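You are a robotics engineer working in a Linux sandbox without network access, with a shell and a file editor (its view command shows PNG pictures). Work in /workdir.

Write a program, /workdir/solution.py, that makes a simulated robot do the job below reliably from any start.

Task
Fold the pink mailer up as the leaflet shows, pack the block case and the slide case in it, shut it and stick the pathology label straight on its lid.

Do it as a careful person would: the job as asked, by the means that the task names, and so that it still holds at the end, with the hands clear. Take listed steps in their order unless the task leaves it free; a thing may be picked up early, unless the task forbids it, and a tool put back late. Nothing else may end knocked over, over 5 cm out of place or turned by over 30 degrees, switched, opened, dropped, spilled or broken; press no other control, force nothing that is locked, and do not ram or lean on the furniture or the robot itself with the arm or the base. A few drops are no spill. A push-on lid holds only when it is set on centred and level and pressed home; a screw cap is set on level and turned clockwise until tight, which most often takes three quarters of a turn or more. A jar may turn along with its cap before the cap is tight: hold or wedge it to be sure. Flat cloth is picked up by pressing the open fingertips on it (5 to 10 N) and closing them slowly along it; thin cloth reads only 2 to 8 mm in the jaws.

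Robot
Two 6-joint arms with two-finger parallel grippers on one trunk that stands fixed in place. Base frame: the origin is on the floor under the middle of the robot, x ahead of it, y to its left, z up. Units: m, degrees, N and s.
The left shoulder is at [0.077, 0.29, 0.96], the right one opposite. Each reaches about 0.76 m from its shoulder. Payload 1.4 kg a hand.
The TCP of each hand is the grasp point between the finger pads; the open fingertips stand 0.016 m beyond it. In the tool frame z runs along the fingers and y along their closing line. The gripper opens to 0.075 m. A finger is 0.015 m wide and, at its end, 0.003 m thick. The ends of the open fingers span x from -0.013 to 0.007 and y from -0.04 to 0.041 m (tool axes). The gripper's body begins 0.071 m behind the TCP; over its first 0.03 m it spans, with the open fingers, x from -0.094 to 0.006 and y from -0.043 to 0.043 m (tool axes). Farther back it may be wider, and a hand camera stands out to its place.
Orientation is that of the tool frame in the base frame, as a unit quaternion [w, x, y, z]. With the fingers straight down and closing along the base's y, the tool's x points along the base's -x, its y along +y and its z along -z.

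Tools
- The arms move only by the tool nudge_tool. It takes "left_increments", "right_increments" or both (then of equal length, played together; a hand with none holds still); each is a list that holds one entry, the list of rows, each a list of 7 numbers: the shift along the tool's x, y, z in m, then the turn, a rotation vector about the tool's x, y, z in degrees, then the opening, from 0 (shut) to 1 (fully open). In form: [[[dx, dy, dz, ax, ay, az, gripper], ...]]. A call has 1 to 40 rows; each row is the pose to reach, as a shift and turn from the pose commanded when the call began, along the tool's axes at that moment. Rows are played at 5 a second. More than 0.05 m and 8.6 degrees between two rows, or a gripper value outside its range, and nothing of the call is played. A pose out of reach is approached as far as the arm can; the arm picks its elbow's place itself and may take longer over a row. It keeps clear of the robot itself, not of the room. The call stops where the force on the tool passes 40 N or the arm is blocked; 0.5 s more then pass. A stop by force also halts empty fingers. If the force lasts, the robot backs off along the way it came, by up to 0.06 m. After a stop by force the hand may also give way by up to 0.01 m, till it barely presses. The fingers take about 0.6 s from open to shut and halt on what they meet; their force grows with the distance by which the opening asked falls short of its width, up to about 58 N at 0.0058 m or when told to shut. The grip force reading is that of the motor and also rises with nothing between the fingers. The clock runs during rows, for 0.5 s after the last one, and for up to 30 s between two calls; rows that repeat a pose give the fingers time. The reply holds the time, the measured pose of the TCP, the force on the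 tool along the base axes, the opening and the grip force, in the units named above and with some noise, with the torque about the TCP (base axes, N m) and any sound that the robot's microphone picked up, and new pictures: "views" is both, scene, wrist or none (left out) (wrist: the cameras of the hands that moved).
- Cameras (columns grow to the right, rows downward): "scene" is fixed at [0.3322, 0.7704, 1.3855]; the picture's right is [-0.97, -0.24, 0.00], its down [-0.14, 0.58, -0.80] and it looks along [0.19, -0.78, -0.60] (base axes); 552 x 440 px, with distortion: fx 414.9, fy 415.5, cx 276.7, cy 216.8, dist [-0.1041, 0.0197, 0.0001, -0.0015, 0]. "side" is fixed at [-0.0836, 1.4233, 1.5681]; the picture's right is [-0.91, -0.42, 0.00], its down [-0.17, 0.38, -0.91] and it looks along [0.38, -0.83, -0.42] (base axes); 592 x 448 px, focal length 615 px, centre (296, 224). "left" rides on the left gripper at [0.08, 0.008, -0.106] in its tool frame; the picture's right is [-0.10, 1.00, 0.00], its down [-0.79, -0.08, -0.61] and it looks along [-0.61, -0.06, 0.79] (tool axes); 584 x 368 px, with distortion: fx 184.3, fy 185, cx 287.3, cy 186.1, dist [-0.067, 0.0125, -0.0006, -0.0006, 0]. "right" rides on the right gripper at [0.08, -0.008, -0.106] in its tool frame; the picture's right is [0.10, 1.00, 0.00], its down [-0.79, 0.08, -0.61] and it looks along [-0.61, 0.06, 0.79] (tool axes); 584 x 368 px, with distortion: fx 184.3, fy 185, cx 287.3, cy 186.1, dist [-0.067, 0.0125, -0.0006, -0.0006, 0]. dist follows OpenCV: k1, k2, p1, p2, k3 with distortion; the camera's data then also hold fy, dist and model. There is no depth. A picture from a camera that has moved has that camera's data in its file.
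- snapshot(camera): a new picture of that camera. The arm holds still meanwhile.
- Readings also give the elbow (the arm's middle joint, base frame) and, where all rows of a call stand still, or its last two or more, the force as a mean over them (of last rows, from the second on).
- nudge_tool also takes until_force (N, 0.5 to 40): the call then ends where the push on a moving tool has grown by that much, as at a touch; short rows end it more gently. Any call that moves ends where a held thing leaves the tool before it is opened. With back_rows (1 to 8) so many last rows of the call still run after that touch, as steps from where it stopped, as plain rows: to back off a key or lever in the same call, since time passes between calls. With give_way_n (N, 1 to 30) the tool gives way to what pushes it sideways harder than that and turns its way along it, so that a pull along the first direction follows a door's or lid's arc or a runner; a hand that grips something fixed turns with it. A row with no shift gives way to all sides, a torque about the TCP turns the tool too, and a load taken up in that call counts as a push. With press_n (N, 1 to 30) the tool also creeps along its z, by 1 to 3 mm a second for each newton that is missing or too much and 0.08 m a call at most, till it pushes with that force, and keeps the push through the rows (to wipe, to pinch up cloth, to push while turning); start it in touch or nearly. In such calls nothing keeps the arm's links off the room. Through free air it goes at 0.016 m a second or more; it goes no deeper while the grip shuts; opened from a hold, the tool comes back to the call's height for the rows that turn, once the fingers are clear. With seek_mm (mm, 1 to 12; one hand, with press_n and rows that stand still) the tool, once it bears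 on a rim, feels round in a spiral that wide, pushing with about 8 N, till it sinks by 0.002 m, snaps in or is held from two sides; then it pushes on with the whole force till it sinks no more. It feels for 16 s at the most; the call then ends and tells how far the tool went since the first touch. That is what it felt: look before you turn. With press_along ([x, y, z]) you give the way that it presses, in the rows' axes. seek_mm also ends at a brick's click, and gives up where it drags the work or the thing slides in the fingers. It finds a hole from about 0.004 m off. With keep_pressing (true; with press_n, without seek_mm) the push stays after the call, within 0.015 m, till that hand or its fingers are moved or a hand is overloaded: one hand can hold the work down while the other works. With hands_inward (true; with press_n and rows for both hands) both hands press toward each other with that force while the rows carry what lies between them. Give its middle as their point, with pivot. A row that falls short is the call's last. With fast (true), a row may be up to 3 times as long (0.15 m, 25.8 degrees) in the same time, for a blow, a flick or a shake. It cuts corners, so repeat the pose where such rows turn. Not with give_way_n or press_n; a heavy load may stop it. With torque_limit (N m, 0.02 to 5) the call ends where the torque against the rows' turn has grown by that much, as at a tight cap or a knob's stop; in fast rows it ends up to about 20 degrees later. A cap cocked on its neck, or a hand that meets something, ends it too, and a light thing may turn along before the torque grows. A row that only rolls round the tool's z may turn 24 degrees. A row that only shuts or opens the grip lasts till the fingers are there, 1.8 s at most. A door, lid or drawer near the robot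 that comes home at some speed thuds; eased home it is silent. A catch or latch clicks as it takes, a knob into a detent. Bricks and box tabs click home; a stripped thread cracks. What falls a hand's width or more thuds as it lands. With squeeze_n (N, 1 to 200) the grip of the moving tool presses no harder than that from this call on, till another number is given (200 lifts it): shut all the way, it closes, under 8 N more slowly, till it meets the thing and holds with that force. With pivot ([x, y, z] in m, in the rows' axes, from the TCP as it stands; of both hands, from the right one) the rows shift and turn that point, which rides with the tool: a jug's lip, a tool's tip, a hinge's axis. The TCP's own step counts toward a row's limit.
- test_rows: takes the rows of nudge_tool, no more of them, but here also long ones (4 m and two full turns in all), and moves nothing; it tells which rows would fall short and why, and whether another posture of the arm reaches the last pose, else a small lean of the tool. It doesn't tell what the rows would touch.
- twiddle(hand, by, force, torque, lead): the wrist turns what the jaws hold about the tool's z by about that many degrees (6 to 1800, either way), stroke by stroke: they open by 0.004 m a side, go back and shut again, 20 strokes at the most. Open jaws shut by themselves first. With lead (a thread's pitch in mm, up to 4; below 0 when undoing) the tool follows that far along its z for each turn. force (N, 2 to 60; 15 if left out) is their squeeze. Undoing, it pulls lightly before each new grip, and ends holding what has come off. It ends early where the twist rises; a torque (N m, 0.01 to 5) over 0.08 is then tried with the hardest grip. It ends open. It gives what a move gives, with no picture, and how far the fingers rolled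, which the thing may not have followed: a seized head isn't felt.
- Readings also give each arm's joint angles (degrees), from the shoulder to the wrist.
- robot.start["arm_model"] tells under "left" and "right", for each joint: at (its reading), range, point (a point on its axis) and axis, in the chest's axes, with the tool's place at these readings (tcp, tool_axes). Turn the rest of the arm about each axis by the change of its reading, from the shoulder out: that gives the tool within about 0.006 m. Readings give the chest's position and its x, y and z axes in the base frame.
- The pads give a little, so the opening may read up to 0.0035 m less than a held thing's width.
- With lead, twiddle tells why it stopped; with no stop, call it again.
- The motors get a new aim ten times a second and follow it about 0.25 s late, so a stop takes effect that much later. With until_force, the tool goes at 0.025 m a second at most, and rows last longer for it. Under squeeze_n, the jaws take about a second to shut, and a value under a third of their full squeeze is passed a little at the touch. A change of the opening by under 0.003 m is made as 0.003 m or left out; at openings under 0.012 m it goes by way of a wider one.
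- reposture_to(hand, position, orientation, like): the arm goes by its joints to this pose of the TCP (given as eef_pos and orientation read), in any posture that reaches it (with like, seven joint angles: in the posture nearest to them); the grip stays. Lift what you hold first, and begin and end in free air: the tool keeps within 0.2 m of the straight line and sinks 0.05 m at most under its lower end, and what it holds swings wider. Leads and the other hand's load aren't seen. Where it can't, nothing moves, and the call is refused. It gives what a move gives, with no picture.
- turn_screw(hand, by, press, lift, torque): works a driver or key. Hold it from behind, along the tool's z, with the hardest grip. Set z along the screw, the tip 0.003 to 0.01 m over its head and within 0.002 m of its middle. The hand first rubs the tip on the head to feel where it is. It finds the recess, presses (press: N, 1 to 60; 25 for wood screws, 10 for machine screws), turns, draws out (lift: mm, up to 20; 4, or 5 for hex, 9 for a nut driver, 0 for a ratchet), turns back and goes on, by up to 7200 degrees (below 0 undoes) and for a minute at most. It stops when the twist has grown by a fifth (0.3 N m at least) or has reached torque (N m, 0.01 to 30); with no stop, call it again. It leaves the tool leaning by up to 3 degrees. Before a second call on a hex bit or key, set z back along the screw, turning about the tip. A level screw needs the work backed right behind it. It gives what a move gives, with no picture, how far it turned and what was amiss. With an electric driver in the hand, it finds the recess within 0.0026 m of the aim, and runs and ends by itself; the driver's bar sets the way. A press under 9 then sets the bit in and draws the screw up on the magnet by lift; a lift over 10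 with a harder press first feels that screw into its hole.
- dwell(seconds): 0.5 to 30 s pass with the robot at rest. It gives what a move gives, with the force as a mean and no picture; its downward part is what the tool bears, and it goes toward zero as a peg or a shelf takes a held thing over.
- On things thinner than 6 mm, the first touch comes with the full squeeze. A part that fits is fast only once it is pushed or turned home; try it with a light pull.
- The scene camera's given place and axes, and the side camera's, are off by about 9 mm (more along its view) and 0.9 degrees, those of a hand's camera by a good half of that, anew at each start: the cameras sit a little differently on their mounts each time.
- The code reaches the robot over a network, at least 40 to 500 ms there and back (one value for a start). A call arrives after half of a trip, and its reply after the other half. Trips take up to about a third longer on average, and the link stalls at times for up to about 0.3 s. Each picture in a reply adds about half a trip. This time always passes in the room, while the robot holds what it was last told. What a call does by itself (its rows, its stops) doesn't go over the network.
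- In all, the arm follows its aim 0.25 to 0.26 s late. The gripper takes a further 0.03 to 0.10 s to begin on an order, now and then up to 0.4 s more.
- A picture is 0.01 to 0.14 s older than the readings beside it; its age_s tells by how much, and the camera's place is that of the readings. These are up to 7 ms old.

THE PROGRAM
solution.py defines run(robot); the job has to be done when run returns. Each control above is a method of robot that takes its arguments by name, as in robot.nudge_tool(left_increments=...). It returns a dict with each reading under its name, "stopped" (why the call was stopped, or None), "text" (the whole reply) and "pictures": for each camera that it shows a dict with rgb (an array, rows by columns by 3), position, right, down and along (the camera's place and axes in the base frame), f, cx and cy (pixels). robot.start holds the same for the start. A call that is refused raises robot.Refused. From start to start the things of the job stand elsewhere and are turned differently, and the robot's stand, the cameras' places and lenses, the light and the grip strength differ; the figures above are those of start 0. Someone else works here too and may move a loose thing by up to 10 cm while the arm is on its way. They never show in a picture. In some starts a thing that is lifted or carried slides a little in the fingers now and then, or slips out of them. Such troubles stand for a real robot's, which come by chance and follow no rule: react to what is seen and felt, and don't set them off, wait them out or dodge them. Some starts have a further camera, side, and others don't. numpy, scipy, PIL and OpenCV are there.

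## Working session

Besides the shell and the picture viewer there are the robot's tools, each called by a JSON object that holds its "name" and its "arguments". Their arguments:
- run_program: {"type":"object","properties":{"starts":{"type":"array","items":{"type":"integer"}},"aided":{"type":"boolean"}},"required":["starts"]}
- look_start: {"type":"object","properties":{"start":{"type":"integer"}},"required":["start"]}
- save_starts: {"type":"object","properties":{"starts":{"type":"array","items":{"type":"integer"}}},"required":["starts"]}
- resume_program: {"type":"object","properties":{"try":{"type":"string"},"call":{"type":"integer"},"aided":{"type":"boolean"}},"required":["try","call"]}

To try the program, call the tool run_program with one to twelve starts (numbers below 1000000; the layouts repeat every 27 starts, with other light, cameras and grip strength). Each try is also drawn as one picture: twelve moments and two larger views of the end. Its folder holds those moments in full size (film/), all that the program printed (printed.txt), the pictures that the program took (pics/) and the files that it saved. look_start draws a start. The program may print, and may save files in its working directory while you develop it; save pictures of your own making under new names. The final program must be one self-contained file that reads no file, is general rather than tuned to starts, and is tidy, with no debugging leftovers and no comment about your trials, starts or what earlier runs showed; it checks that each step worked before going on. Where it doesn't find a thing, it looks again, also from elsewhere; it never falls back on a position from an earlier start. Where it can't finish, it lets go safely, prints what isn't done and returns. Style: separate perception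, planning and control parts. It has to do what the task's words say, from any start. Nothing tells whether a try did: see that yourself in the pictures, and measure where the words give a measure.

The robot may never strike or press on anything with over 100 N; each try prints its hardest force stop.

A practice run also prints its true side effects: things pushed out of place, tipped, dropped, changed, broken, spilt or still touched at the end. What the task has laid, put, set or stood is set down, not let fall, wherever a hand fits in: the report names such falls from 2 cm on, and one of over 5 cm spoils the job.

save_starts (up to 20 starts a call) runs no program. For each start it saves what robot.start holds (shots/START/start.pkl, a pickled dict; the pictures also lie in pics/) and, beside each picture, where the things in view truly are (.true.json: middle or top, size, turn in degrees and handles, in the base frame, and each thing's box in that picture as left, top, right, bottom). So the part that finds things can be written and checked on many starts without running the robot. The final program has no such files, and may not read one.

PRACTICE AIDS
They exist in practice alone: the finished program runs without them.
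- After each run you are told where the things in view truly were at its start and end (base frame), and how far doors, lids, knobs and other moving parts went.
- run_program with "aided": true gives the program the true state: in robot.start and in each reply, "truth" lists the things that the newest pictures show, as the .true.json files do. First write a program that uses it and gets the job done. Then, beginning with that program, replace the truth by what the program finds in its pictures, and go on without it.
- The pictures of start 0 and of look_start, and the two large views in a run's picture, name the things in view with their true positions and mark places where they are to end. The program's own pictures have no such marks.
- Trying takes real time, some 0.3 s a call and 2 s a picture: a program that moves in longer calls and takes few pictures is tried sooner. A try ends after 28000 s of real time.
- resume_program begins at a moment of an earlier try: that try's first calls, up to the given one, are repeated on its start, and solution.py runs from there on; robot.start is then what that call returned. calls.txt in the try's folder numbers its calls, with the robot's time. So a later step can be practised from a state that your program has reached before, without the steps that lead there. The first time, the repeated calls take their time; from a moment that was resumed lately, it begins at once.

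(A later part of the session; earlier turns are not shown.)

```bash
cd /workdir && for r in runs/080_*; do echo $r $(stat -c %y $r/ck_18.pkl | cut -c12-19) $(stat -c %y $r/log.txt | cut -c12-19) $(stat -c %y $r/film.png | cut -c12-19) $(ls $r/pics | grep -c png); done; cat dev/lid.sh; dev/lid.sh 080_start19 | cut -c1-190
```

```text
runs/080_start0 20:34:27 21:15:40 00:00:00 244
runs/080_start1 20:35:43 21:01:34 00:00:00 178
runs/080_start10 20:35:04 21:16:05 00:00:00 251
runs/080_start16 20:35:03 21:17:07 00:00:00 275
runs/080_start19 20:34:24 21:08:23 00:00:00 231
runs/080_start2 20:35:48 21:45:32 00:00:00 424
runs/080_start26 20:35:45 21:23:38 00:00:00 303
runs/080_start3 20:35:03 21:14:39 00:00:00 258
runs/080_start4 20:34:27 21:13:56 00:00:00 256
runs/080_start5 20:35:47 21:17:24 00:00:00 226
runs/080_start6 20:34:23 21:17:56 00:00:00 257
runs/080_start7 20:35:08 20:57:20 00:00:00 149
#!/bin/bash
awk -v N=${2:-1} '/^== shutting/{n++} n==N' /workdir/runs/$1*/log.txt | grep -v "park\|choose" | sed 's/follow<//; s/<shut_lid//; s/Lid=[0-9-]* //; s/Tk=[0-9]* a/a/; s/[RL][FB]E=[0-9?]* //g; s/[RL][OTI]=[0-9?-]* //g; s/clamp_tuck//; s/  */ /g' | cut -c1-170
== shutting the lid | call 462 804s
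 464 let_go<withdraw R[71 -45 81] e[1.1 3.0 -0.1] F[-0 2 0] w20.4 || 
 469 travel<approach L[3 64 221] e[0.6 -1.6 -1.1] F[-1 -4 -1] w65.9 || a-1 t47 front[54 -18] rear[53 -38]
 SEE#49 0.69 0s [406.2 21.1 -89.6] moved[3.5 0.3 0.0]0.4 F=91 B=89 Tk=49 RW=95 LW=94
 true M(411 11 1|-92 t0) F=90? B=89 Tk=47 RW=94 LW=94 | err [-9.9 -5.2 0.4]2.4 LI=-4
 473 tuck_in L[3 56 199] e[0.3 -1.1 -0.8] F[2 2 1] w65.9 || a0 t48 front[42 -1] rear[30 -35]
 475 tuck_in L[2 44 194] e[-0.9 0.5 -2.6] F[1 3 2] w65.9 || a5 t49 front[39 -1] rear[20 -36]
 477 tuck_in L[1 29 183] e[-1.4 -0.9 -5.7] F[1 3 2] w65.9 || a10 t58 front[39 0] rear[8 -31]
 479 tuck_in L[1 21 173] e[-1.4 0.5 -4.7] F[1 3 2] w65.9 || a13 t67 front[39 1] rear[-1 -27]
 481 tuck_in L[1 21 166] e[-1.7 1.1 -2.3] F[1 0 2] w65.9 || a13 t77 front[39 1] rear[-7 -25]
 483 tuck_in L[1 19 161] e[-1.5 2.8 2.6] F[0 2 3] w59.9 || a12 t88 front[39 0] rear[-11 -18]
 484 travel<visit R[80 -99 205] e[0.5 -1.3 0.5] F[0 1 0] w20.4
 SEE#50 0.68 1s [406.8 24.6 -89.2] moved[0.0 -3.2 0.0]0.8 F=94 B=90 Tk=90 RW=94 LW=92
 true M(411 11 1|-92 t0) F=90 B=91 Tk=88 RW=94 LW=94 | err [-13.4 -4.7 0.4]2.8 F=4
 487 tuck_in L[1 21 149] e[-2.3 3.2 -0.0] F[-0 1 3] w48.8 || a12 t106 front[36 2] rear[-22 -12]
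 489 tuck_in L[-1 22 132] e[-4.4 0.9 -8.9] F[1 -1 2] w48.8 || a6 t123 front[54 4] rear[-38 -3]
 491 tuck_in L[1 19 129] e[-1.7 2.2 -11.0] F[1 3 3] w40.7 g3 || a10 t130 front[50 1] rear[-40 1]
 493 tuck_in L[1 18 128] e[-1.7 6.3 -6.2] F[1 3 2] w40.3 || a11 t130 front[51 0] rear[-40 2]
 494 travel<visit R[78 -107 196] e[0.1 -0.6 1.3] F[-0 2 1] w20.4
 SEE#51 0.69 1s [403.4 24.1 -89.1] moved[0.4 -3.4 0.0]0.1 F=93 B=91 Tk=126 RW=95 LW=95
 true M(409 11 1|-92 t0) F=90 B=91 Tk=130 RW=94 LW=94 | err [-12.9 -6.1 0.4]2.9 Lid=3 F=3 Tk=-4
 497 tuck_in L[0 17 124] e[-2.7 17.4 -2.1] F[1 3 6] w40.3 || a15 t131 front[50 3] rear[-43 -2]
 499 tuck_in L[-0 16 119] e[-3.0 21.8 -0.2] F[2 2 4] w40.3 || a18 t134 front[52 3] rear[-47 -1]
 501 tuck_in L[-0 12 115] e[-3.0 24.5 4.0] F[0 1 4] w40.3 || a21 t136 front[54 3] rear[-48 -1]
 503 tuck_in L[-1 7 109] e[-3.8 25.1 7.1] F[2 1 4] w40.3 || a27 t137 front[56 2] rear[-49 -1]
 505 tuck_in L[-1 3 104] e[-4.2 25.0 11.0] F[2 1 5] w40.3 || a34 t138 front[57 2] rear[-49 -1]
 507 tuck_in L[-1 -2 96] e[-4.2 23.2 13.2] F[1 2 3] w40.7 || a41 t138 front[58 2] rear[-50 0]
 509 shut_lid L[3 -12 93] e[0.2 16.3 6.3] F[0 1 3] w41.4 g3 || M(407 12|-92 t0) a30 t140 front[73 -16] rear[-52 21]
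 511 shut_lid L[3 -13 93] e[0.3 19.3 4.4] F[-0 1 3] w48.5 g3 || M(402 12|-92 t0) a20 t134 front[88 -14] rear[-60 28]
 513 shut_lid L[5 -24 93] e[1.7 17.9 9.2] F[2 2 4] w65.9 || a22 t106 front[99 17] rear[-58 28]
 515 shut_lid L[5 -27 89] e[1.9 18.2 15.9] F[-0 0 8] w67.3 g7 || a24 t99 front[98 28] rear[-57 29]
 517 shut_lid L[5 -21 83] e[2.7 23.9 18.4] F[-3 -1 14] w67.3 g7 || M(402 13|-93 t7) a36 t99 front[85 23] rear[-58 19]
 519 shut_lid L[5 -20 78] e[1.8 25.7 12.7] F[-0 -1 17] w67.3 g7 || M(403 13|-93 t13) a44 t99 front[78 20] rear[-61 16]
 522 let_up L[4 -31 95] e[1.6 13.9 5.2] F[1 0 -0] w66.2 || M(392 14|-92 t0) a23 t97 front[101 28] rear[-50 33]
 524 rise L[0 -45 130] e[-2.7 -0.0 -0.2] F[1 -0 -1] w69.2 || M(385 16|-91 t0) a20 t76 front[99 32] rear[-17 37]
 525 travel<visit L[-82 -126 146] e[-0.6 0.5 2.8] F[2 1 1] w68.1
 SEE#52 0.72 6s [355.2 43.0 -57.5] moved[-15.5 -71.0 0.0]31.6 F=91 B=91 Tk=85 RW=94 LW=93
 true M(360 31 1|-60 t0) F=90 B=90 Tk=83 RW=94 LW=94 | err [-12.8 1.9 0.4]2.5 Tk=3
== sliding the box into place | call 527 875s
 531 travel<visit L[-71 5 177] e[0.8 -0.8 2.6] F[1 1 0] w68.1
 SEE#53 0.73 0s [352.2 40.8 -57.7] moved[0.3 -3.7 0.0]-0.3 F=93 B=90 Tk=84 RW=94 LW=94
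 true M(360 31 1|-60 t0) F=90 B=90 Tk=83 RW=94 LW=94 | err [-12.4 -1.8 0.4]2.3 F=3
== sliding the box into place | call 533 892s
 537 travel<visit L[-71 5 176] e[0.1 -0.8 2.1] F[1 1 0] w68.1
 SEE#54 0.73 0s [351.8 41.4 -57.7] moved[-0.8 0.0 0.0]0.1 F=94 B=90 Tk=84 RW=95 LW=94
 true M(360 31 1|-60 t0) F=90 B=90 Tk=83 RW=94 LW=94 | err [-13.1 -1.9 0.4]2.3 F=4
== sliding the box into place | call 539 900s
 543 travel<visit L[-71 5 177] e[0.5 -0.0 2.7] F[1 1 0] w68.1
 SEE#55 0.71 0s [351.9 40.8 -57.8] moved[0.6 -0.3 0.0]-0.1 F=94 B=89 Tk=84 RW=95 LW=94
 true M(360 31 1|-60 t0) F=90 B=90 Tk=83 RW=94 LW=94 | err [-12.6 -2.1 0.4]2.2 F=4
== sliding the box into place | call 545 907s
 549 travel<visit L[-71 5 176] e[0.6 -0.0 2.2] F[1 0 -1] w68.1
 SEE#56 0.74 0s [352.1 41.2 -57.6] moved[-0.2 0.4 0.0]0.2 F=94 B=90 Tk=84 RW=95 LW=95
 true M(360 31 1|-60 t0) F=90 B=90 Tk=83 RW=94 LW=94 | err [-12.8 -1.7 0.4]2.4 F=3
== sliding the box into place | call 551 915s
 555 travel<visit L[-72 5 176] e[-0.1 -0.0 2.3] F[1 1 0] w68.1
 SEE#57 0.72 0s [352.5 40.8 -57.8] moved[0.6 0.1 0.0]-0.2 F=93 B=90 Tk=84 RW=95 LW=94
 true M(360 31 1|-60 t0) F=90 B=90 Tk=83 RW=94 LW=94 | err [-12.2 -1.6 0.4]2.2 F=3
 FAILURE sliding the box into place did not work 
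== end call 560 927s M(360 31 1|-60 t0) F=90? B=90 Tk=83 RW=94? LW=94
```

```bash
cd /workdir && for r in runs/077_* runs/080_*; do echo "$(basename $r): wings max $(awk '/^== folding the right wing/{f=1} /^== shutting/{f=0} f' $r/log.txt | grep -v 'SEE\|true' | grep -o '[RL]W=1[3-9][0-9]' | tr '\n' ' ') | before: $(awk '/^== shutting/{f=1} f' $r/log.txt | grep -m1 true | grep -o 'Tk=[0-9]*\|[RL]W=[0-9]*' | head -3| tr '\n' ' ') | $(awk '/^== shutting/{n++} n==1' $r/log.txt | grep 'tuck_in' | grep -o 'a[0-9-]* t[0-9]*' | tr -d ' ' | tr '\n' ' ')"; done; for r in runs/077_*; do echo $r $(stat -c %y $r/ck_18.pkl | cut -c12-19) $(stat -c %y $r/log.txt | cut -c12-19)  $(ls $r/pics | grep -c png) $(tail -1 $r/log.txt | cut -c1-24); done; ls -l --time-style=full-iso runs/080_start2/ck_{294,546,567,951}.pkl | cut -c40-
```

```text
077_start13: wings max RW=153 RW=165 LW=130 LW=153 LW=172  | before: Tk=48 RW=96 LW=100  | a0t49 a5t53 a9t60 a12t69 a13t77 a13t87 a13t105 a8t115 a14t115 a16t115 a20t115 a23t115 a30t115 a48t115 a57t115 a66t114 
077_start14: wings max RW=146 RW=166 LW=146 LW=166  | before: Tk=48 RW=98 LW=98  | a-1t48 a4t53 a8t58 a11t67 a12t76 a12t84 a13t108 a8t116 a14t116 a15t116 a19t116 a21t116 a32t116 a48t116 a59t115 a67t112 
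077_start15: wings max RW=155 RW=169 LW=154 LW=167  | before: Tk=48 RW=99 LW=98  | a-1t48 a4t52 a8t58 a12t67 a13t76 a12t86 a14t106 a9t116 a18t116 a19t116 a22t116 a24t116 a33t116 a50t116 a59t115 a67t110 
077_start16: wings max  | before:  | 
077_start18: wings max RW=149 RW=162 LW=130 LW=158 LW=170  | before: Tk=48 RW=95 LW=99  | a-1t48 a4t55 a8t60 a11t72 a12t80 a10t90 a12t110 a8t115 a15t115 a16t115 a18t115 a20t115 a27t115 a51t115 a60t114 a69t109 
077_start19: wings max RW=148 RW=162 LW=145 LW=165  | before: Tk=48 RW=94 LW=96  | a-2t46 a-1t46 a-1t46 a-1t46 a-1t46 a0t46 
077_start21: wings max RW=150 RW=168 LW=150 LW=168  | before: Tk=47 RW=98 LW=98  | a-1t47 a5t51 a9t57 a13t67 a13t76 a14t85 a13t104 a8t116 a14t116 a16t116 a22t116 a24t116 a34t116 a51t116 a62t114 a70t111 
077_start22: wings max RW=151 RW=168 LW=136 LW=162  | before: Tk=48 RW=98 LW=95  | a-1t64 a1t66 a5t68 a10t77 a10t85 a9t93 a12t109 a8t116 a15t116 a16t116 a23t116 a25t116 a31t116 a48t116 a57t115 a64t113 
077_start24: wings max RW=145 RW=169 LW=144 LW=163  | before: Tk=49 RW=99 LW=95  | a-1t49 a4t52 a8t59 a13t68 a13t76 a13t84 a13t103 a9t116 a14t116 a15t116 a18t116 a20t116 a28t116 a48t116 a59t114 a67t112 
077_start26: wings max  | before:  | 
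077_start3: wings max  | before:  | 
077_start9: wings max RW=147 RW=158 LW=138 LW=165  | before: Tk=49 RW=94 LW=98  | a-1t49 a5t55 a9t57 a13t67 a15t74 a15t84 a10t109 a17t116 a19t116 a20t116 a23t116 a25t116 a32t116 a52t115 a62t113 a70t110 
080_start0: wings max RW=131 RW=156 RW=167 LW=147 LW=159  | before: Tk=49 RW=98 LW=94  | a0t50 a5t51 a9t62 a12t69 a12t76 a12t88 a11t106 a9t116 a15t116 a17t116 a20t116 a22t116 a37t116 a52t116 a61t115 a70t110 
080_start1: wings max  | before:  | 
080_start10: wings max RW=131 RW=154 RW=163 LW=151 LW=162  | before: Tk=47 RW=96 LW=95  | a0t48 a5t49 a9t57 a11t69 a12t78 a10t87 a10t103 a6t120 a11t126 a12t126 
080_start16: wings max RW=154 RW=167 LW=155 LW=166  | before: Tk=49 RW=98 LW=98  | a1t49 a5t51 a10t59 a13t68 a13t75 a12t87 a13t104 a8t116 a20t114 a24t115 a30t116 a32t116 a38t116 a46t116 a54t115 a62t114 
080_start19: wings max RW=152 RW=161 LW=147 LW=161  | before: Tk=47 RW=94 LW=94  | a0t48 a5t49 a10t58 a13t67 a13t77 a12t88 a12t106 a6t123 a10t130 a11t130 a15t131 a18t134 a21t136 a27t137 a34t138 a41t138 
080_start2: wings max  | before:  | 
080_start26: wings max RW=148 RW=159 LW=141 LW=164  | before: Tk=48 RW=93 LW=96  | a0t49 a5t49 a8t62 a11t72 a11t80 a9t90 a8t106 a8t119 a10t126 a12t126 a16t129 a18t132 a23t133 a29t134 a35t135 a43t135 
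080_start3: wings max RW=132 RW=158 LW=130 LW=156  | before: Tk=50 RW=91 LW=91  | a0t50 a5t52 a8t58 a11t68 a11t78 a11t86 a11t101 a8t115 a14t121 a14t123 a20t131 a20t135 a22t137 a20t139 a24t139 a33t138 
080_start4: wings max RW=130 RW=158 RW=169 LW=142 LW=168  | before: Tk=49 RW=99 LW=98  | a0t49 a4t49 a8t59 a10t71 a11t81 a10t89 a10t103 a9t116 a14t116 a16t116 a20t116 a22t116 a34t116 a50t116 a60t115 a68t110 
080_start5: wings max RW=130 RW=155 LW=145 LW=165  | before: Tk=48 RW=91 LW=97  | a0t49 a5t51 a9t59 a11t71 a11t77 a10t87 a10t106 a9t116 a14t116 a15t116 a18t116 a19t116 a26t116 a44t116 a54t115 a61t115 
080_start6: wings max RW=147 RW=166 LW=138 LW=163  | before: Tk=47 RW=97 LW=95  | a1t48 a4t48 a9t56 a12t68 a12t76 a10t88 a10t103 a8t116 a13t116 a14t116 a16t116 a18t116 a24t116 a46t116 a55t116 a63t115 
080_start7: wings max  | before:  | 
runs/077_start13 15:11:18 15:35:01 265 == end call 588 1027s M(
runs/077_start14 15:11:23 15:36:57 269 == end call 593 1169s M(
runs/077_start15 15:10:27 15:35:29 274 == end call 603 1092s M(
runs/077_start16 15:11:21 15:22:06 128 == end call 289 527s M(4
runs/077_start18 15:10:25 15:33:52 269 == end call 590 974s M(4
runs/077_start19 15:10:24 15:33:57 268 == end call 612 1016s M(
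runs/077_start21 15:10:52 15:37:11 320 == end call 705 1118s M(
runs/077_start22 15:11:21 15:37:14 299 == end call 663 1070s M(
runs/077_start24 15:10:53 15:34:17 283 == end call 625 1015s M(
runs/077_start26 15:10:54 15:43:30 280 == end call 614 1058s M(
runs/077_start3 15:10:53 15:21:20 129 == end call 289 495s M(4
runs/077_start9 15:10:29 15:50:19 356 == end call 793 1640s M(
1-03 20:53:33.554568791 +0000 runs/080_start2/ck_294.pkl
1-03 21:14:08.932467990 +0000 runs/080_start2/ck_546.pkl
1-03 21:15:05.399125656 +0000 runs/080_start2/ck_567.pkl
1-03 21:42:40.406484876 +0000 runs/080_start2/ck_951.pkl
```

```bash
cd /workdir && sed -n 95,215p src/a_geom.py
```

```text
def yaw_of(matrix):
    return np.degrees(np.arctan2(matrix[1, 0], matrix[0, 0]))


def outline_distance(outline, points):
    """Distance in the plane from points to a polygon, negative inside it."""
    edges = np.roll(outline, -1, 0) - outline
    offsets = points[:, None] - outline
    along = np.clip((offsets * edges).sum(2) / (edges ** 2).sum(1), 0, 1)
    distance = np.linalg.norm(offsets - along[..., None] * edges, axis=2).min(1)
    spans = (offsets[..., 1] >= 0) != (offsets[..., 1] >= edges[:, 1])
    left = (edges[:, 0] * offsets[..., 1] > edges[:, 1] * offsets[..., 0]) == (edges[:, 1] > 0)
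    return np.where((spans & left).sum(1) % 2, -distance, distance)


# ----------------------------------------------------------------------------------------------
# The mailer
# ----------------------------------------------------------------------------------------------

TABLE = 740.0
CARD = 3.0
HALF_CARD = CARD / 2
RIM = 66.0
SIDES = {'right': 1, 'left': -1}
Panel = namedtuple('Panel', 'parent hinge outward outline')


def build_panels():
    """Every panel as it lies in the flat blank, parents first."""
    panels = {}

    def add(name, parent, hinge, outward, outline, flip=(1, 1)):
        panels[name] = Panel(parent, np.r_[np.multiply(hinge, flip), HALF_CARD],
                             np.r_[np.multiply(outward, flip), 0], np.multiply(outline, flip) * 1.0)

    def both_halves(half):
        return half + [(-x, y) for x, y in reversed(half)]

    add('floor', None, (0, 0), (0, 1), both_halves([(83.3, -51.5), (83.3, 51.5)]))
    add('front', 'floor', (0, -51.5), (0, -1),
        both_halves([(80, -51.5), (80, -114.5), (10.5, -114.5), (8.5, -108.5), (3.5, -105)]))
    add('back', 'floor', (0, 51.5), (0, 1), both_halves([(80, 51.5), (80, 114.5)]))
    add('lid', 'back', (0, 114.5), (0, 1), both_halves([(72.3, 114.5), (72.3, 214)]))
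    add('tuck', 'lid', (0, 214), (0, 1),
        both_halves([(68.3, 214), (68.3, 250), (66, 259), (58, 267.5), (48, 270.3)]))
    for side, sign in SIDES.items():
        for wall, flip in (('front', -1), ('back', 1)):
            add(f'{side} {wall} ear', wall, (80, 83), (1, 0),
                [(80, 54.5), (124, 54.5), (128.3, 58), (128.3, 95.5), (104, 111), (80, 111.5)],
                (sign, flip))
        add(f'{side} outer', 'floor', (83.3, 0), (1, 0),
            [(83.3, -52), (146.3, -52), (146.3, 52), (83.3, 52)], (sign, 1))
        add(f'{side} top', f'{side} outer', (146.3, 0), (1, 0),
            [(146.3, -48.8), (153.1, -48.8), (153.1, 48.8), (146.3, 48.8)], (sign, 1))
        add(f'{side} inner', f'{side} top', (153.1, 0), (1, 0),
            [(153.1, -48.8), (215, -45.5), (215, 45.5), (153.1, 48.8)], (sign, 1))
        add(f'{side} wing', 'lid', (72.3, 170), (1, 0),
            [(72.3, 117), (80, 118.5), (92, 123.5), (103, 131), (116, 145), (126.5, 160),
             (126.5, 187.5), (72.3, 206.4)], (sign, 1))
    return panels


PANELS = build_panels()
CREASES = [name for name in PANELS if name != 'floor']

# The other things: their sizes, how high over the table they wait, and their places in the mailer's frame.
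CASES = ('block case', 'slide case')
SIZES = {'block case': (72, 46, 20), 'slide case': (84, 32, 18), 'label': (60, 85, 0)}
HEIGHTS = {'block case': 8, 'slide case': 8, 'label': 83}
BOARD_SIZE, BOARD_FROM_LABEL = (160, 320), (0, -50, 0)
PLACES = {'block case': (23, 6), 'slide case': (-30, 4), 'label': (20, 2)}


class Mailer:
    """Where the mailer stands and how far each crease is folded."""

    def __init__(self, place, angles=None):
        self.place = place
        self.angles = dict(angles or dict.fromkeys(CREASES, 0.0))

    def folded(self, angles):
        return Mailer(self.place, {**self.angles, **angles})

    def frames(self):
        """For each panel, the pose that takes it from the flat blank to the base frame."""
        frames = {'floor': self.place}
        for name in CREASES:
            parent, hinge, (x, y, _), _ = PANELS[name]
            rotation = turn((y, -x, 0), self.angles[name])
            frames[name] = frames[parent] @ pose(rotation, hinge - rotation @ hinge)
        return frames

    def point(self, name, x, y, z=HALF_CARD):
        """A point given in the flat blank, where it now is."""
        return apply(self.frames()[name], (x, y, z))

    def may_bend_back(self, name):
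        """Whether a flap stands free on a raised wall, so that it can be bent the wrong way."""
        return name.endswith(('ear', 'tuck')) and abs(self.frames()[PANELS[name].parent][2, 2]) < 0.9

    def distance(self, points, skip=()):
        """The least distance from some points to the card."""
        least = np.inf
        for name, frame in self.frames().items():
            if name in skip:
                continue
            outline = PANELS[name].outline
            local = apply(inverse(frame), points) - (0, 0, HALF_CARD)
            beside = np.maximum(outline.min(0) - local[:, :2], local[:, :2] - outline.max(0))
            local = local[np.maximum(beside.max(1), abs(local[:, 2])) < min(least, 40)]
            if len(local):
                beside = np.maximum(outline_distance(outline, local[:, :2]), 0)
                least = min(least, np.hypot(beside, local[:, 2]).min())
        return min(least - HALF_CARD, 40)
```

```bash
cd /workdir && awk '/^== folding the right wing/{f=1} /^== shutting/{f=0} f' runs/080_start3/log.txt | grep -v "park" | sed 's/[RL][FB]E=[0-9?]* //g; s/[RL][OTI]=[0-9?-]* //g; s/  */ /g' | cut -c1-150; grep -n "class Swing" -A75 src/e_plan.py
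```

```text
== folding the right wing | call 464 798s
 choose 6 fit_beside<hold_wall<push_over 12 [] [ 62. 100. 20. 6. 93. 25. 23. 125. 158.]
 466 travel<push_over R[125 75 117] e[1.4 4.4 4.6] F[3 2 -1] w0.0 g41 || M(418 49|-88 t0) RW=7
 468 bend<push_over R[120 53 116] e[4.3 3.1 4.6] F[5 1 -0] w0.0 g41 || RW=28
 470 bend<push_over R[82 18 108] e[-14.7 -11.1 -2.3] F[3 1 1] w0.0 g41 || RW=80
 472 bend<push_over R[67 26 113] e[-4.7 -1.9 3.6] F[3 -1 1] w0.0 g41 || RW=108
 474 bend<push_over R[51 34 115] e[-2.2 0.9 6.0] F[3 -3 1] w0.0 g41 || Lid=-4 RW=132
 476 bend<push_over R[42 46 119] e[1.7 5.2 10.1] F[1 -3 2] w0.0 g42 || Tk=50 RW=158
 479 push_over<set_wing R[111 4 120] e[0.8 -2.5 -1.5] F[-1 0 -2] w0.0 g42 || RW=91
 480 travel<visit R[115 -97 167] e[0.5 1.5 2.3] F[1 1 -2] w0.0 g41
 SEE#56 0.59 1s [416.4 40.6 -88.4] moved[-0.2 -0.4 0.0]1.0 F=92 B=89 Tk=48 RW=91 LI=97
 true M(419 50 2|-87 t0) F=90 B=89 Tk=50? RW=91? | err [9.3 -3.1 -3.2]-1.4 LT=4
== folding the left wing | call 481 827s
 482 let_go<set_wing L[-38 -51 93] e[2.5 1.6 0.7] F[-0 0 -1] w26.4
 choose 6 fit_beside<hold_wall<push_over 144 [] [169. 116. 20. 50. 66. 6. 9. 192. 225.]
 484 travel<approach R[51 -48 87] e[2.3 1.4 -0.4] F[0 -2 1] w26.0
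 SEE#57 0.56 0s [417.7 40.8 -88.7] moved[-0.1 1.3 0.0]-0.3 F=89 B=89 Tk=50 RW=91 LI=97
 true M(419 50 1|-87 t0) F=90 B=89 Tk=50 RW=91 | err [9.2 -1.8 -3.2]-1.7 LT=4
 488 hold_wall<push_over R[49 -52 47] e[0.7 -2.2 -0.8] F[-0 -1 0] w26.0 || Lid=-1
 490 hold_wall<push_over R[53 -53 44] e[4.1 -2.8 -3.6] F[-1 -0 14] w2.4 g54 || 
 493 travel<push_over L[-126 71 110] e[-2.1 0.0 0.1] F[-2 1 -1] w0.0 g36 || M(421 48|-88 t0) LW=11
 495 bend<push_over L[-117 46 108] e[0.0 -2.4 0.5] F[-4 2 1] w0.0 g37 || LW=37
 497 bend<push_over L[-83 13 103] e[11.4 -12.1 -3.0] F[-2 2 -2] w0.0 g37 || LW=82
 499 bend<push_over L[-66 21 105] e[5.2 -4.5 -0.4] F[-1 -2 2] w0.0 g37 || LW=106
 501 bend<push_over L[-48 30 107] e[3.7 0.4 1.8] F[-2 -2 2] w0.0 g36 || LW=130
 503 bend<push_over L[-38 44 112] e[1.0 4.7 7.0] F[-2 -3 1] w0.0 g36 || Lid=-4 LW=156
 506 push_over<set_wing L[-108 6 128] e[0.6 0.4 4.5] F[1 1 -1] w0.0 g37 || LW=91
 507 travel<visit L[-120 -94 169] e[-1.4 2.0 4.1] F[0 1 -1] w0.0 g37
 SEE#58 0.57 1s [419.8 40.1 -89.7] moved[0.6 3.4 0.0]-1.3 F=93 B=88 Tk=50 RW=89 LW=89
 true M(422 48 2|-88 t0) F=90 B=89 Tk=50? RW=91 LW=91? | err [7.9 -2.4 -3.2]-1.7 RW=-3
141:class Swing:
142-    """The way of a finger that folds a flap about its crease from behind."""
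143-
144-    def __init__(self, mailer, name, spot, rotation, gap=0.0, anchor=None, sway=0.0):
145-        parent, hinge, outward, _ = PANELS[name]
146-        frame = mailer.frames()[parent]
147-        self.mailer, self.name, self.gap, self.sway = mailer, name, gap, sway
148-        self.rotation = mailer.place[:3, :3] @ rotation
149-        self.outward, self.up = frame[:3, :3] @ outward, frame[:3, 2]
150-        self.length = (np.r_[spot, 0] - hinge) @ outward
151-        self.foot = apply(frame, (*spot, 0)) - self.length * self.outward
152-        self.moment = crease_moment(name)
153-        line = outward if anchor is None else np.r_[np.subtract(spot, anchor), 0]
154-        self.skew = frame[:3, :3] @ (line / (line @ outward) - outward)
155-
156-    def tool(self, out, up, depth=0.0, facing=None):
157-        point = finger_point(self.rotation, -self.outward if facing is None else facing, self.gap, depth)
158-        return reaching(self.rotation, self.foot + out * self.outward + up * self.up, point)
159-
160-    def tip(self, tool):
161-        """How far out from the crease, and how high, the fingertip stands."""
162-        offset = apply(tool, finger_point(self.rotation, -self.outward, self.gap)) - self.foot
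163-        return offset @ self.outward, offset @ self.up
164-
165-    def bearing(self, tool):
166-        out, up = self.tip(tool)
167-        return np.degrees(np.arctan2(up, out))
168-
169-    def way(self, angle, radius=None, depth=0.0, inward=0.0, load=1.0, step=7.0):
170-        """The finger, so far up from its tip, behind the flap: folding it and pushing toward the crease."""
171-        radius = radius or self.length
172-        along = cos(angle) * self.outward + sin(angle) * self.up
173-        across = cos(angle) * self.up - sin(angle) * self.outward
174-        tool = self.tool(radius * cos(angle) + HALF_CARD * sin(angle),
175-                         HALF_CARD + radius * sin(angle) + (min(load, 1) * self.sway - HALF_CARD) * cos(angle),
176-                         depth, None if self.gap else across)
177-        return Way(tool, self.gap, load * self.moment / radius * across - inward * (along + self.skew), step)
178-
179-    def rolling(self, angle, depth, **options):
180-        """Like way, but so that nothing slides: the flap's edge rests so far up the finger
181-        until the flap has passed the finger's slope, and from there on the tip pushes."""
182-        slope = np.degrees(np.arctan2(-self.rotation[:, 2] @ self.up, -self.rotation[:, 2] @ self.outward))
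183-        if angle < slope:
184-            return self.way(angle, depth=depth, inward=2 * (1 - angle / slope), **options)
185-        hinge = np.cross(self.outward, self.up)
186-        slant = self.rotation[:, 2] @ hinge
187-        way = self.way(angle, self.length - depth * np.sqrt(1 - slant ** 2), **options)
188-        return way._replace(tool=shifted(way.tool, depth * slant * hinge))
189-
190-    def scene(self, way, angle):
191-        return Scene(way, self.mailer.folded({self.name: angle}), (self.name,))
192-
193-    def catching(self, push, angle, *touched):
194-        """The scenes in which the flat flap is caught by its edge and bent to an angle."""
195-        return [self.scene(self.way(a, inward=push), a)._replace(touched=(self.name, *touched)) for a in (angle, 0)]
196-
197-
198-class Stance:
199-    """A hand's pose, with what is needed to judge the room around it."""
200-
201-    def __init__(self, arm, tool, gap=0.0, force=NO_FORCE, load=NO_LOAD):
202-        hand = arm.hand
203-        self.hand, self.tool, self.gap, self.force = hand, tool, gap, force
204-        self.joint_room = joint_room(hand, tool)
205-        if self.joint_room < -6:
206-            return
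207-        joints = solve(hand, tool)
208-        strain = yielding(hand, joints, force) if force.any() else 0
209-        excess = max(1, np.linalg.norm(strain) / MOST_STRAIN)
210-        self.force, self.command = force / excess, forward(hand, joints - arm.offsets + strain / excess)
211-        self.joint_room = min(self.joint_room + 3, joint_room(hand, self.command))
212-        self.cloud = apply(tool, np.vstack([hand_cloud(gap), load]))
213-        self.centres = arm_spheres(hand, tool)[:13]
214-
215-    def room_beside(self, other):
216-        if min(self.joint_room, other.joint_room) < -6:
```

```bash
cd /workdir && for s in 7 1; do awk '/^== making the back/{f=1} f' runs/080_start$s/log.txt | grep -v "park" | sed 's/  */ /g' | cut -c1-170 | head -$([ $s = 7 ] && echo 36 || echo 62); echo; done
```

```text
== making the back and right walls | call 306 529s
 choose 8 fit_beside<hold_down<raise_back 24 [None] [ 62. 55. 20. 50. 21. 9. 8. 320. 312. 313. 299.]
 307 travel<approach R[105 7 13] e[3.3 -3.3 -7.6] F[-1 1 -2] w0.0 g46
 SEE#36 0.81 0s [413.9 212.3 -89.8] moved[-0.5 -4.7 0.0]0.7 F=75 RFE=94 RBE=95 LFE=88 LBE=97
 true M(432 196 1|-93 t0) F=78 RFE=94 RBE=96 LFE=92 LBE=98 | err [-15.3 -18.9 0.0]3.2 LFE=-3
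 309 hold_down<raise_back R[111 2 -8] e[9.2 -8.0 -10.7] F[1 -1 26] w0.0 g46
 choose 11 raise_back<close_right 7 [8, np.float64(55.85592469225377)] [ 67. 78. 20. 50. 11. 11. 38. 315. 306. 308. 294.]
 310 travel<raise_back L[-80 65 22] e[-2.7 -25.6 -4.6] F[-0 -7 -0] w29.9 R[110 4 -8] e[7.8 -6.4 -10.6] F[1 -0 25] w0.0 g45
 311 settle<raise_back L[-77 66 23] e[-0.0 -24.6 -4.1] F[-1 -5 1] w29.9
 312 settle<raise_back L[-80 66 23] e[-3.0 -24.3 -3.8] F[1 -3 0] w29.9
 313 raise_back<close_right L[-77 89 26] e[0.1 -1.5 -0.8] F[-0 -1 -1] w0.0 g45
 314 raise_back<close_right L[-76 44 34] e[0.6 -8.5 -13.8] F[-1 4 6] w0.0 g46
 316 raise_back<close_right L[-76 73 35] e[1.3 -3.2 -5.7] F[0 -2 0] w29.9
 choose 11 raise_back<close_right 2 [-8, 86] [ 72. 66. 20. 50. 27. 12. 11. 343. 333. 335. 321.]
 317 raise_back<close_right L[-76 74 40] e[0.8 2.8 -1.3] F[0 -4 0] w29.9
 318 settle<raise_back L[-75 70 43] e[2.0 -0.8 1.7] F[-1 -4 0] w29.9
 319 settle<raise_back L[-77 73 42] e[-0.3 1.4 0.8] F[1 1 0] w29.9
 320 raise_back<close_right L[-75 72 42] e[1.6 0.7 0.5] F[1 2 3] w2.1 g59
 321 raise_back<close_right L[-90 12 22] e[-3.4 -15.1 -15.3] F[-1 7 11] w2.1 g59 R[107 3 -8] e[5.3 -6.9 -10.6] F[-0 0 24] w0.0 g45
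 322 let_go<close_right L[-90 14 25] e[-2.9 -12.8 -12.9] F[-1 3 11] w1.8 g59 R[121 -1 40] e[-2.9 0.5 -1.0] F[-2 2 -0] w0.0 g45
 323 travel<visit R[84 -86 128] e[2.6 -1.1 -3.3] F[-2 2 0] w0.0 g46
 SEE#37 0.75 1s [406.6 216.3 -89.2] moved[-4.4 -12.0 0.0]1.3 F=82 B=33 RFE=93 RBE=98 LFE=89 LBE=82
 true M(425 200 2|-92 t0) F=80 B=33 RFE=94 RBE=96? LFE=92 LBE=84 | err [-15.6 -18.9 0.0]2.8 
 FAILURE the back wall has slipped close_right
 325 let_go<withdraw L[-91 8 67] e[0.3 2.5 2.9] F[1 1 -1] w20.0
 329 travel<visit L[48 3 109] e[-0.5 -3.3 -0.4] F[0 -0 0] w20.0
 SEE#38 0.19 7s NONE
 332 travel<visit L[39 -19 100] e[-0.6 -1.7 -0.6] F[1 2 0] w20.0
 SEE#39 0.22 8s NONE
 335 travel<visit L[61 24 112] e[0.2 -2.9 -1.2] F[-1 -2 0] w20.0
 SEE#40 0.17 8s NONE
 339 travel<visit R[132 3 108] e[1.1 -2.3 -1.4] F[1 -2 -0] w0.0 g45
 SEE#41 0.39 8s NONE
 342 travel<visit R[141 -19 97] e[2.7 -0.6 -3.9] F[-1 2 -0] w0.0 g45
 SEE#42 0.39 8s NONE
 345 travel<visit R[171 6 82] e[2.0 0.3 -2.6] F[0 0 2] w0.0 g45

== making the back and right walls | call 361 592s
 choose 7 fit_beside<hold_down<raise_back 24 [None] [136. 92. 20. 50. 21. 10. 7. 230. 226. 241. 257.]
 362 travel<approach R[105 8 18] e[3.2 -1.9 -3.0] F[-0 2 -0] w0.0 g46
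 SEE#45 0.82 0s [448.4 40.9 -95.3] moved[1.2 -1.8 0.0]0.3 F=77 RFE=94 RBE=99 LFE=87 LBE=100
 true M(461 38 1|-96 t0) F=79 RFE=95 RBE=98 LFE=90 LBE=100 | err [-1.5 -12.8 -2.7]0.7 LFE=-3
 364 hold_down<raise_back R[109 -1 -7] e[7.3 -11.0 -9.8] F[3 -2 28] w0.0 g46
 choose 5 raise_back<close_right 7 [14, np.float64(49.76268921088366)] [141. 124. 20. 50. 10. 5. 43. 222. 219. 229. 244.]
 365 travel<raise_back L[-76 89 26] e[-0.2 -2.5 -0.4] F[-1 -4 0] w29.9
 366 settle<raise_back L[-73 90 27] e[2.4 -1.0 0.2] F[-1 -3 -0] w29.9
 367 settle<raise_back L[-76 92 27] e[0.1 0.3 0.1] F[0 1 0] w29.9
 368 raise_back<close_right L[-75 92 29] e[0.6 0.8 2.4] F[-1 -3 0] w2.0 g60
 369 raise_back<close_right L[-73 52 40] e[2.7 -5.4 -8.0] F[1 1 7] w2.0 g60
 371 raise_back<close_right L[-77 77 33] e[-0.9 -2.3 -7.2] F[-1 -1 0] w30.2
 choose 7 raise_back<close_right 7 [20, np.float64(65.31947906598602)] [ 97. 114. 20. 50. 7. 12. 26. 273. 270. 276. 271.]
 372 raise_back<close_right L[-75 79 38] e[0.6 1.7 -1.3] F[-1 -4 0] w30.2
 373 raise_back<close_right L[-76 76 38] e[-0.4 -1.4 -1.5] F[0 -2 1] w2.0 g60
 374 raise_back<close_right L[-83 39 42] e[2.8 -5.4 -4.6] F[0 3 8] w2.0 g60
 376 raise_back<close_right L[-79 68 38] e[-0.7 -3.2 -4.7] F[-1 -2 -0] w29.9
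 choose 6 raise_back<close_right 7 [20, np.float64(73.87571348629231)] [ 94. 104. 20. 50. 6. 7. 15. 270. 267. 273. 277.]
 377 raise_back<close_right L[-78 72 43] e[0.3 1.2 0.4] F[-1 -3 1] w29.9
 378 raise_back<close_right L[-79 68 43] e[-0.6 -1.9 -0.1] F[-1 -4 0] w2.0 g60
 379 raise_back<close_right L[-84 31 40] e[2.3 -6.1 -4.0] F[-1 -5 14] w2.0 g60
 381 raise_back<close_right L[-80 64 38] e[-0.2 -2.7 -5.7] F[-1 -2 0] w29.9
 FAILURE the back wall does not come up close_right
 382 let_go<withdraw L[-78 48 82] e[1.8 0.2 -3.5] F[1 2 1] w29.9
 383 let_go<withdraw R[122 -2 40] e[-1.3 -0.4 -0.9] F[-0 2 -1] w20.0
 387 travel<visit L[47 -3 107] e[-2.8 -4.6 -3.1] F[-2 -2 0] w29.9
 SEE#46 0.84 4s [447.6 40.5 -96.8] moved[1.7 -2.6 0.0]-1.2 F=80 B=35 RFE=96 RBE=99 RI=-3 LFE=89 LBE=89
 true M(461 42 2|-97 t0) F=79 B=36 RFE=95 RBE=98 LFE=90 LBE=89 | err [3.1 -13.1 -2.7]0.2 RI=-3
== making the back and right walls | call 389 658s
 choose 10 fit_beside<hold_down<raise_back 24 [None] [114. 97. 20. 50. 21. 10. 10. 258. 255. 261. 268.]
 391 travel<approach R[104 7 18] e[1.7 -2.7 -2.6] F[-1 0 0] w0.0 g46
 SEE#47 0.78 0s [448.5 45.0 -96.4] moved[-4.5 0.4 0.0]0.4 F=79 B=35 RFE=96 RBE=99 RI=-3 LFE=87 LBE=90
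 true M(461 42 2|-97 t0) F=79 B=36 RFE=95 RBE=98 LFE=90 LBE=89 | err [-1.4 -12.8 -2.7]0.6 LFE=-3 RI=-3
 394 hold_down<raise_back R[111 3 -6] e[8.6 -7.4 -9.3] F[0 -1 26] w0.0 g46
 choose 7 raise_back<close_right 7 [8, 86] [107. 95. 20. 50. 14. 7. 7. 260. 257. 263. 274.]
 396 raise_back<close_right L[-83 63 44] e[-2.3 -1.5 -0.2] F[-2 -3 -1] w29.9
 397 settle<raise_back L[-81 64 44] e[-0.9 -0.1 -0.1] F[-0 -2 1] w29.9
 398 raise_back<close_right L[-81 67 44] e[-0.4 2.3 -0.1] F[-1 0 1] w0.0 g46
 399 raise_back<close_right L[-94 0 7] e[-7.8 -27.3 -31.3] F[-0 -0 10] w0.0 g46
 400 let_go<close_right R[123 -0 40] e[-0.4 1.2 -0.4] F[-2 1 -1] w0.0 g46
 401 travel<visit R[95 -74 132] e[2.7 0.8 0.8] F[-1 2 -1] w0.0 g46
 SEE#48 0.75 0s [450.4 44.6 -97.1] moved[-4.4 2.4 0.0]-0.3 F=86 B=28 Lid=5 Tk=-4 RFE=95 RBE=98 LFE=89 LBE=80
 true M(461 42 1|-97 t0) F=84 B=32 RFE=95 RBE=98? LFE=92 LBE=100 | err [-1.3 -10.8 -2.7]-0.1 !! LFE=-3 LBE=-20 B=-3
 FAILURE the back wall has slipped close_right
 403 let_go<withdraw L[-94 -14 59] e[-2.3 -1.0 -2.5] F[1 1 -1] w20.0
 407 travel<visit L[46 -3 108] e[-4.2 -3.4 -1.0] F[-1 -3 0] w20.0
 SEE#49 0.22 7s NONE
 410 travel<visit L[43 -27 97] e[-2.4 -2.9 -3.2] F[1 3 -0] w20.0
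 SEE#50 0.22 7s NONE
 413 travel<visit L[59 22 113] e[-0.1 -0.8 -0.6] F[-2 -5 -0] w20.0
 SEE#51 0.27 7s NONE
 417 travel<visit R[132 8 108] e[-0.0 -2.5 -1.2] F[1 -3 -0] w0.0 g46
 SEE#52 0.25 7s NONE
 420 travel<visit R[144 -14 99] e[1.5 -2.2 -1.7] F[-1 2 0] w0.0 g46
 SEE#53 0.12 8s NONE
 423 travel<visit R[118 31 113] e[0.9 1.0 -0.2] F[2 -3 -0] w0.0 g46
 SEE#54 0.22 8s NONE
 FAILURE the mailer is not to be seen look
== end call 428 783s M(502 -39 29|-97 t32) F=89 B=38? RFE=95 RBE=98 LFE=90 LBE=100?
```

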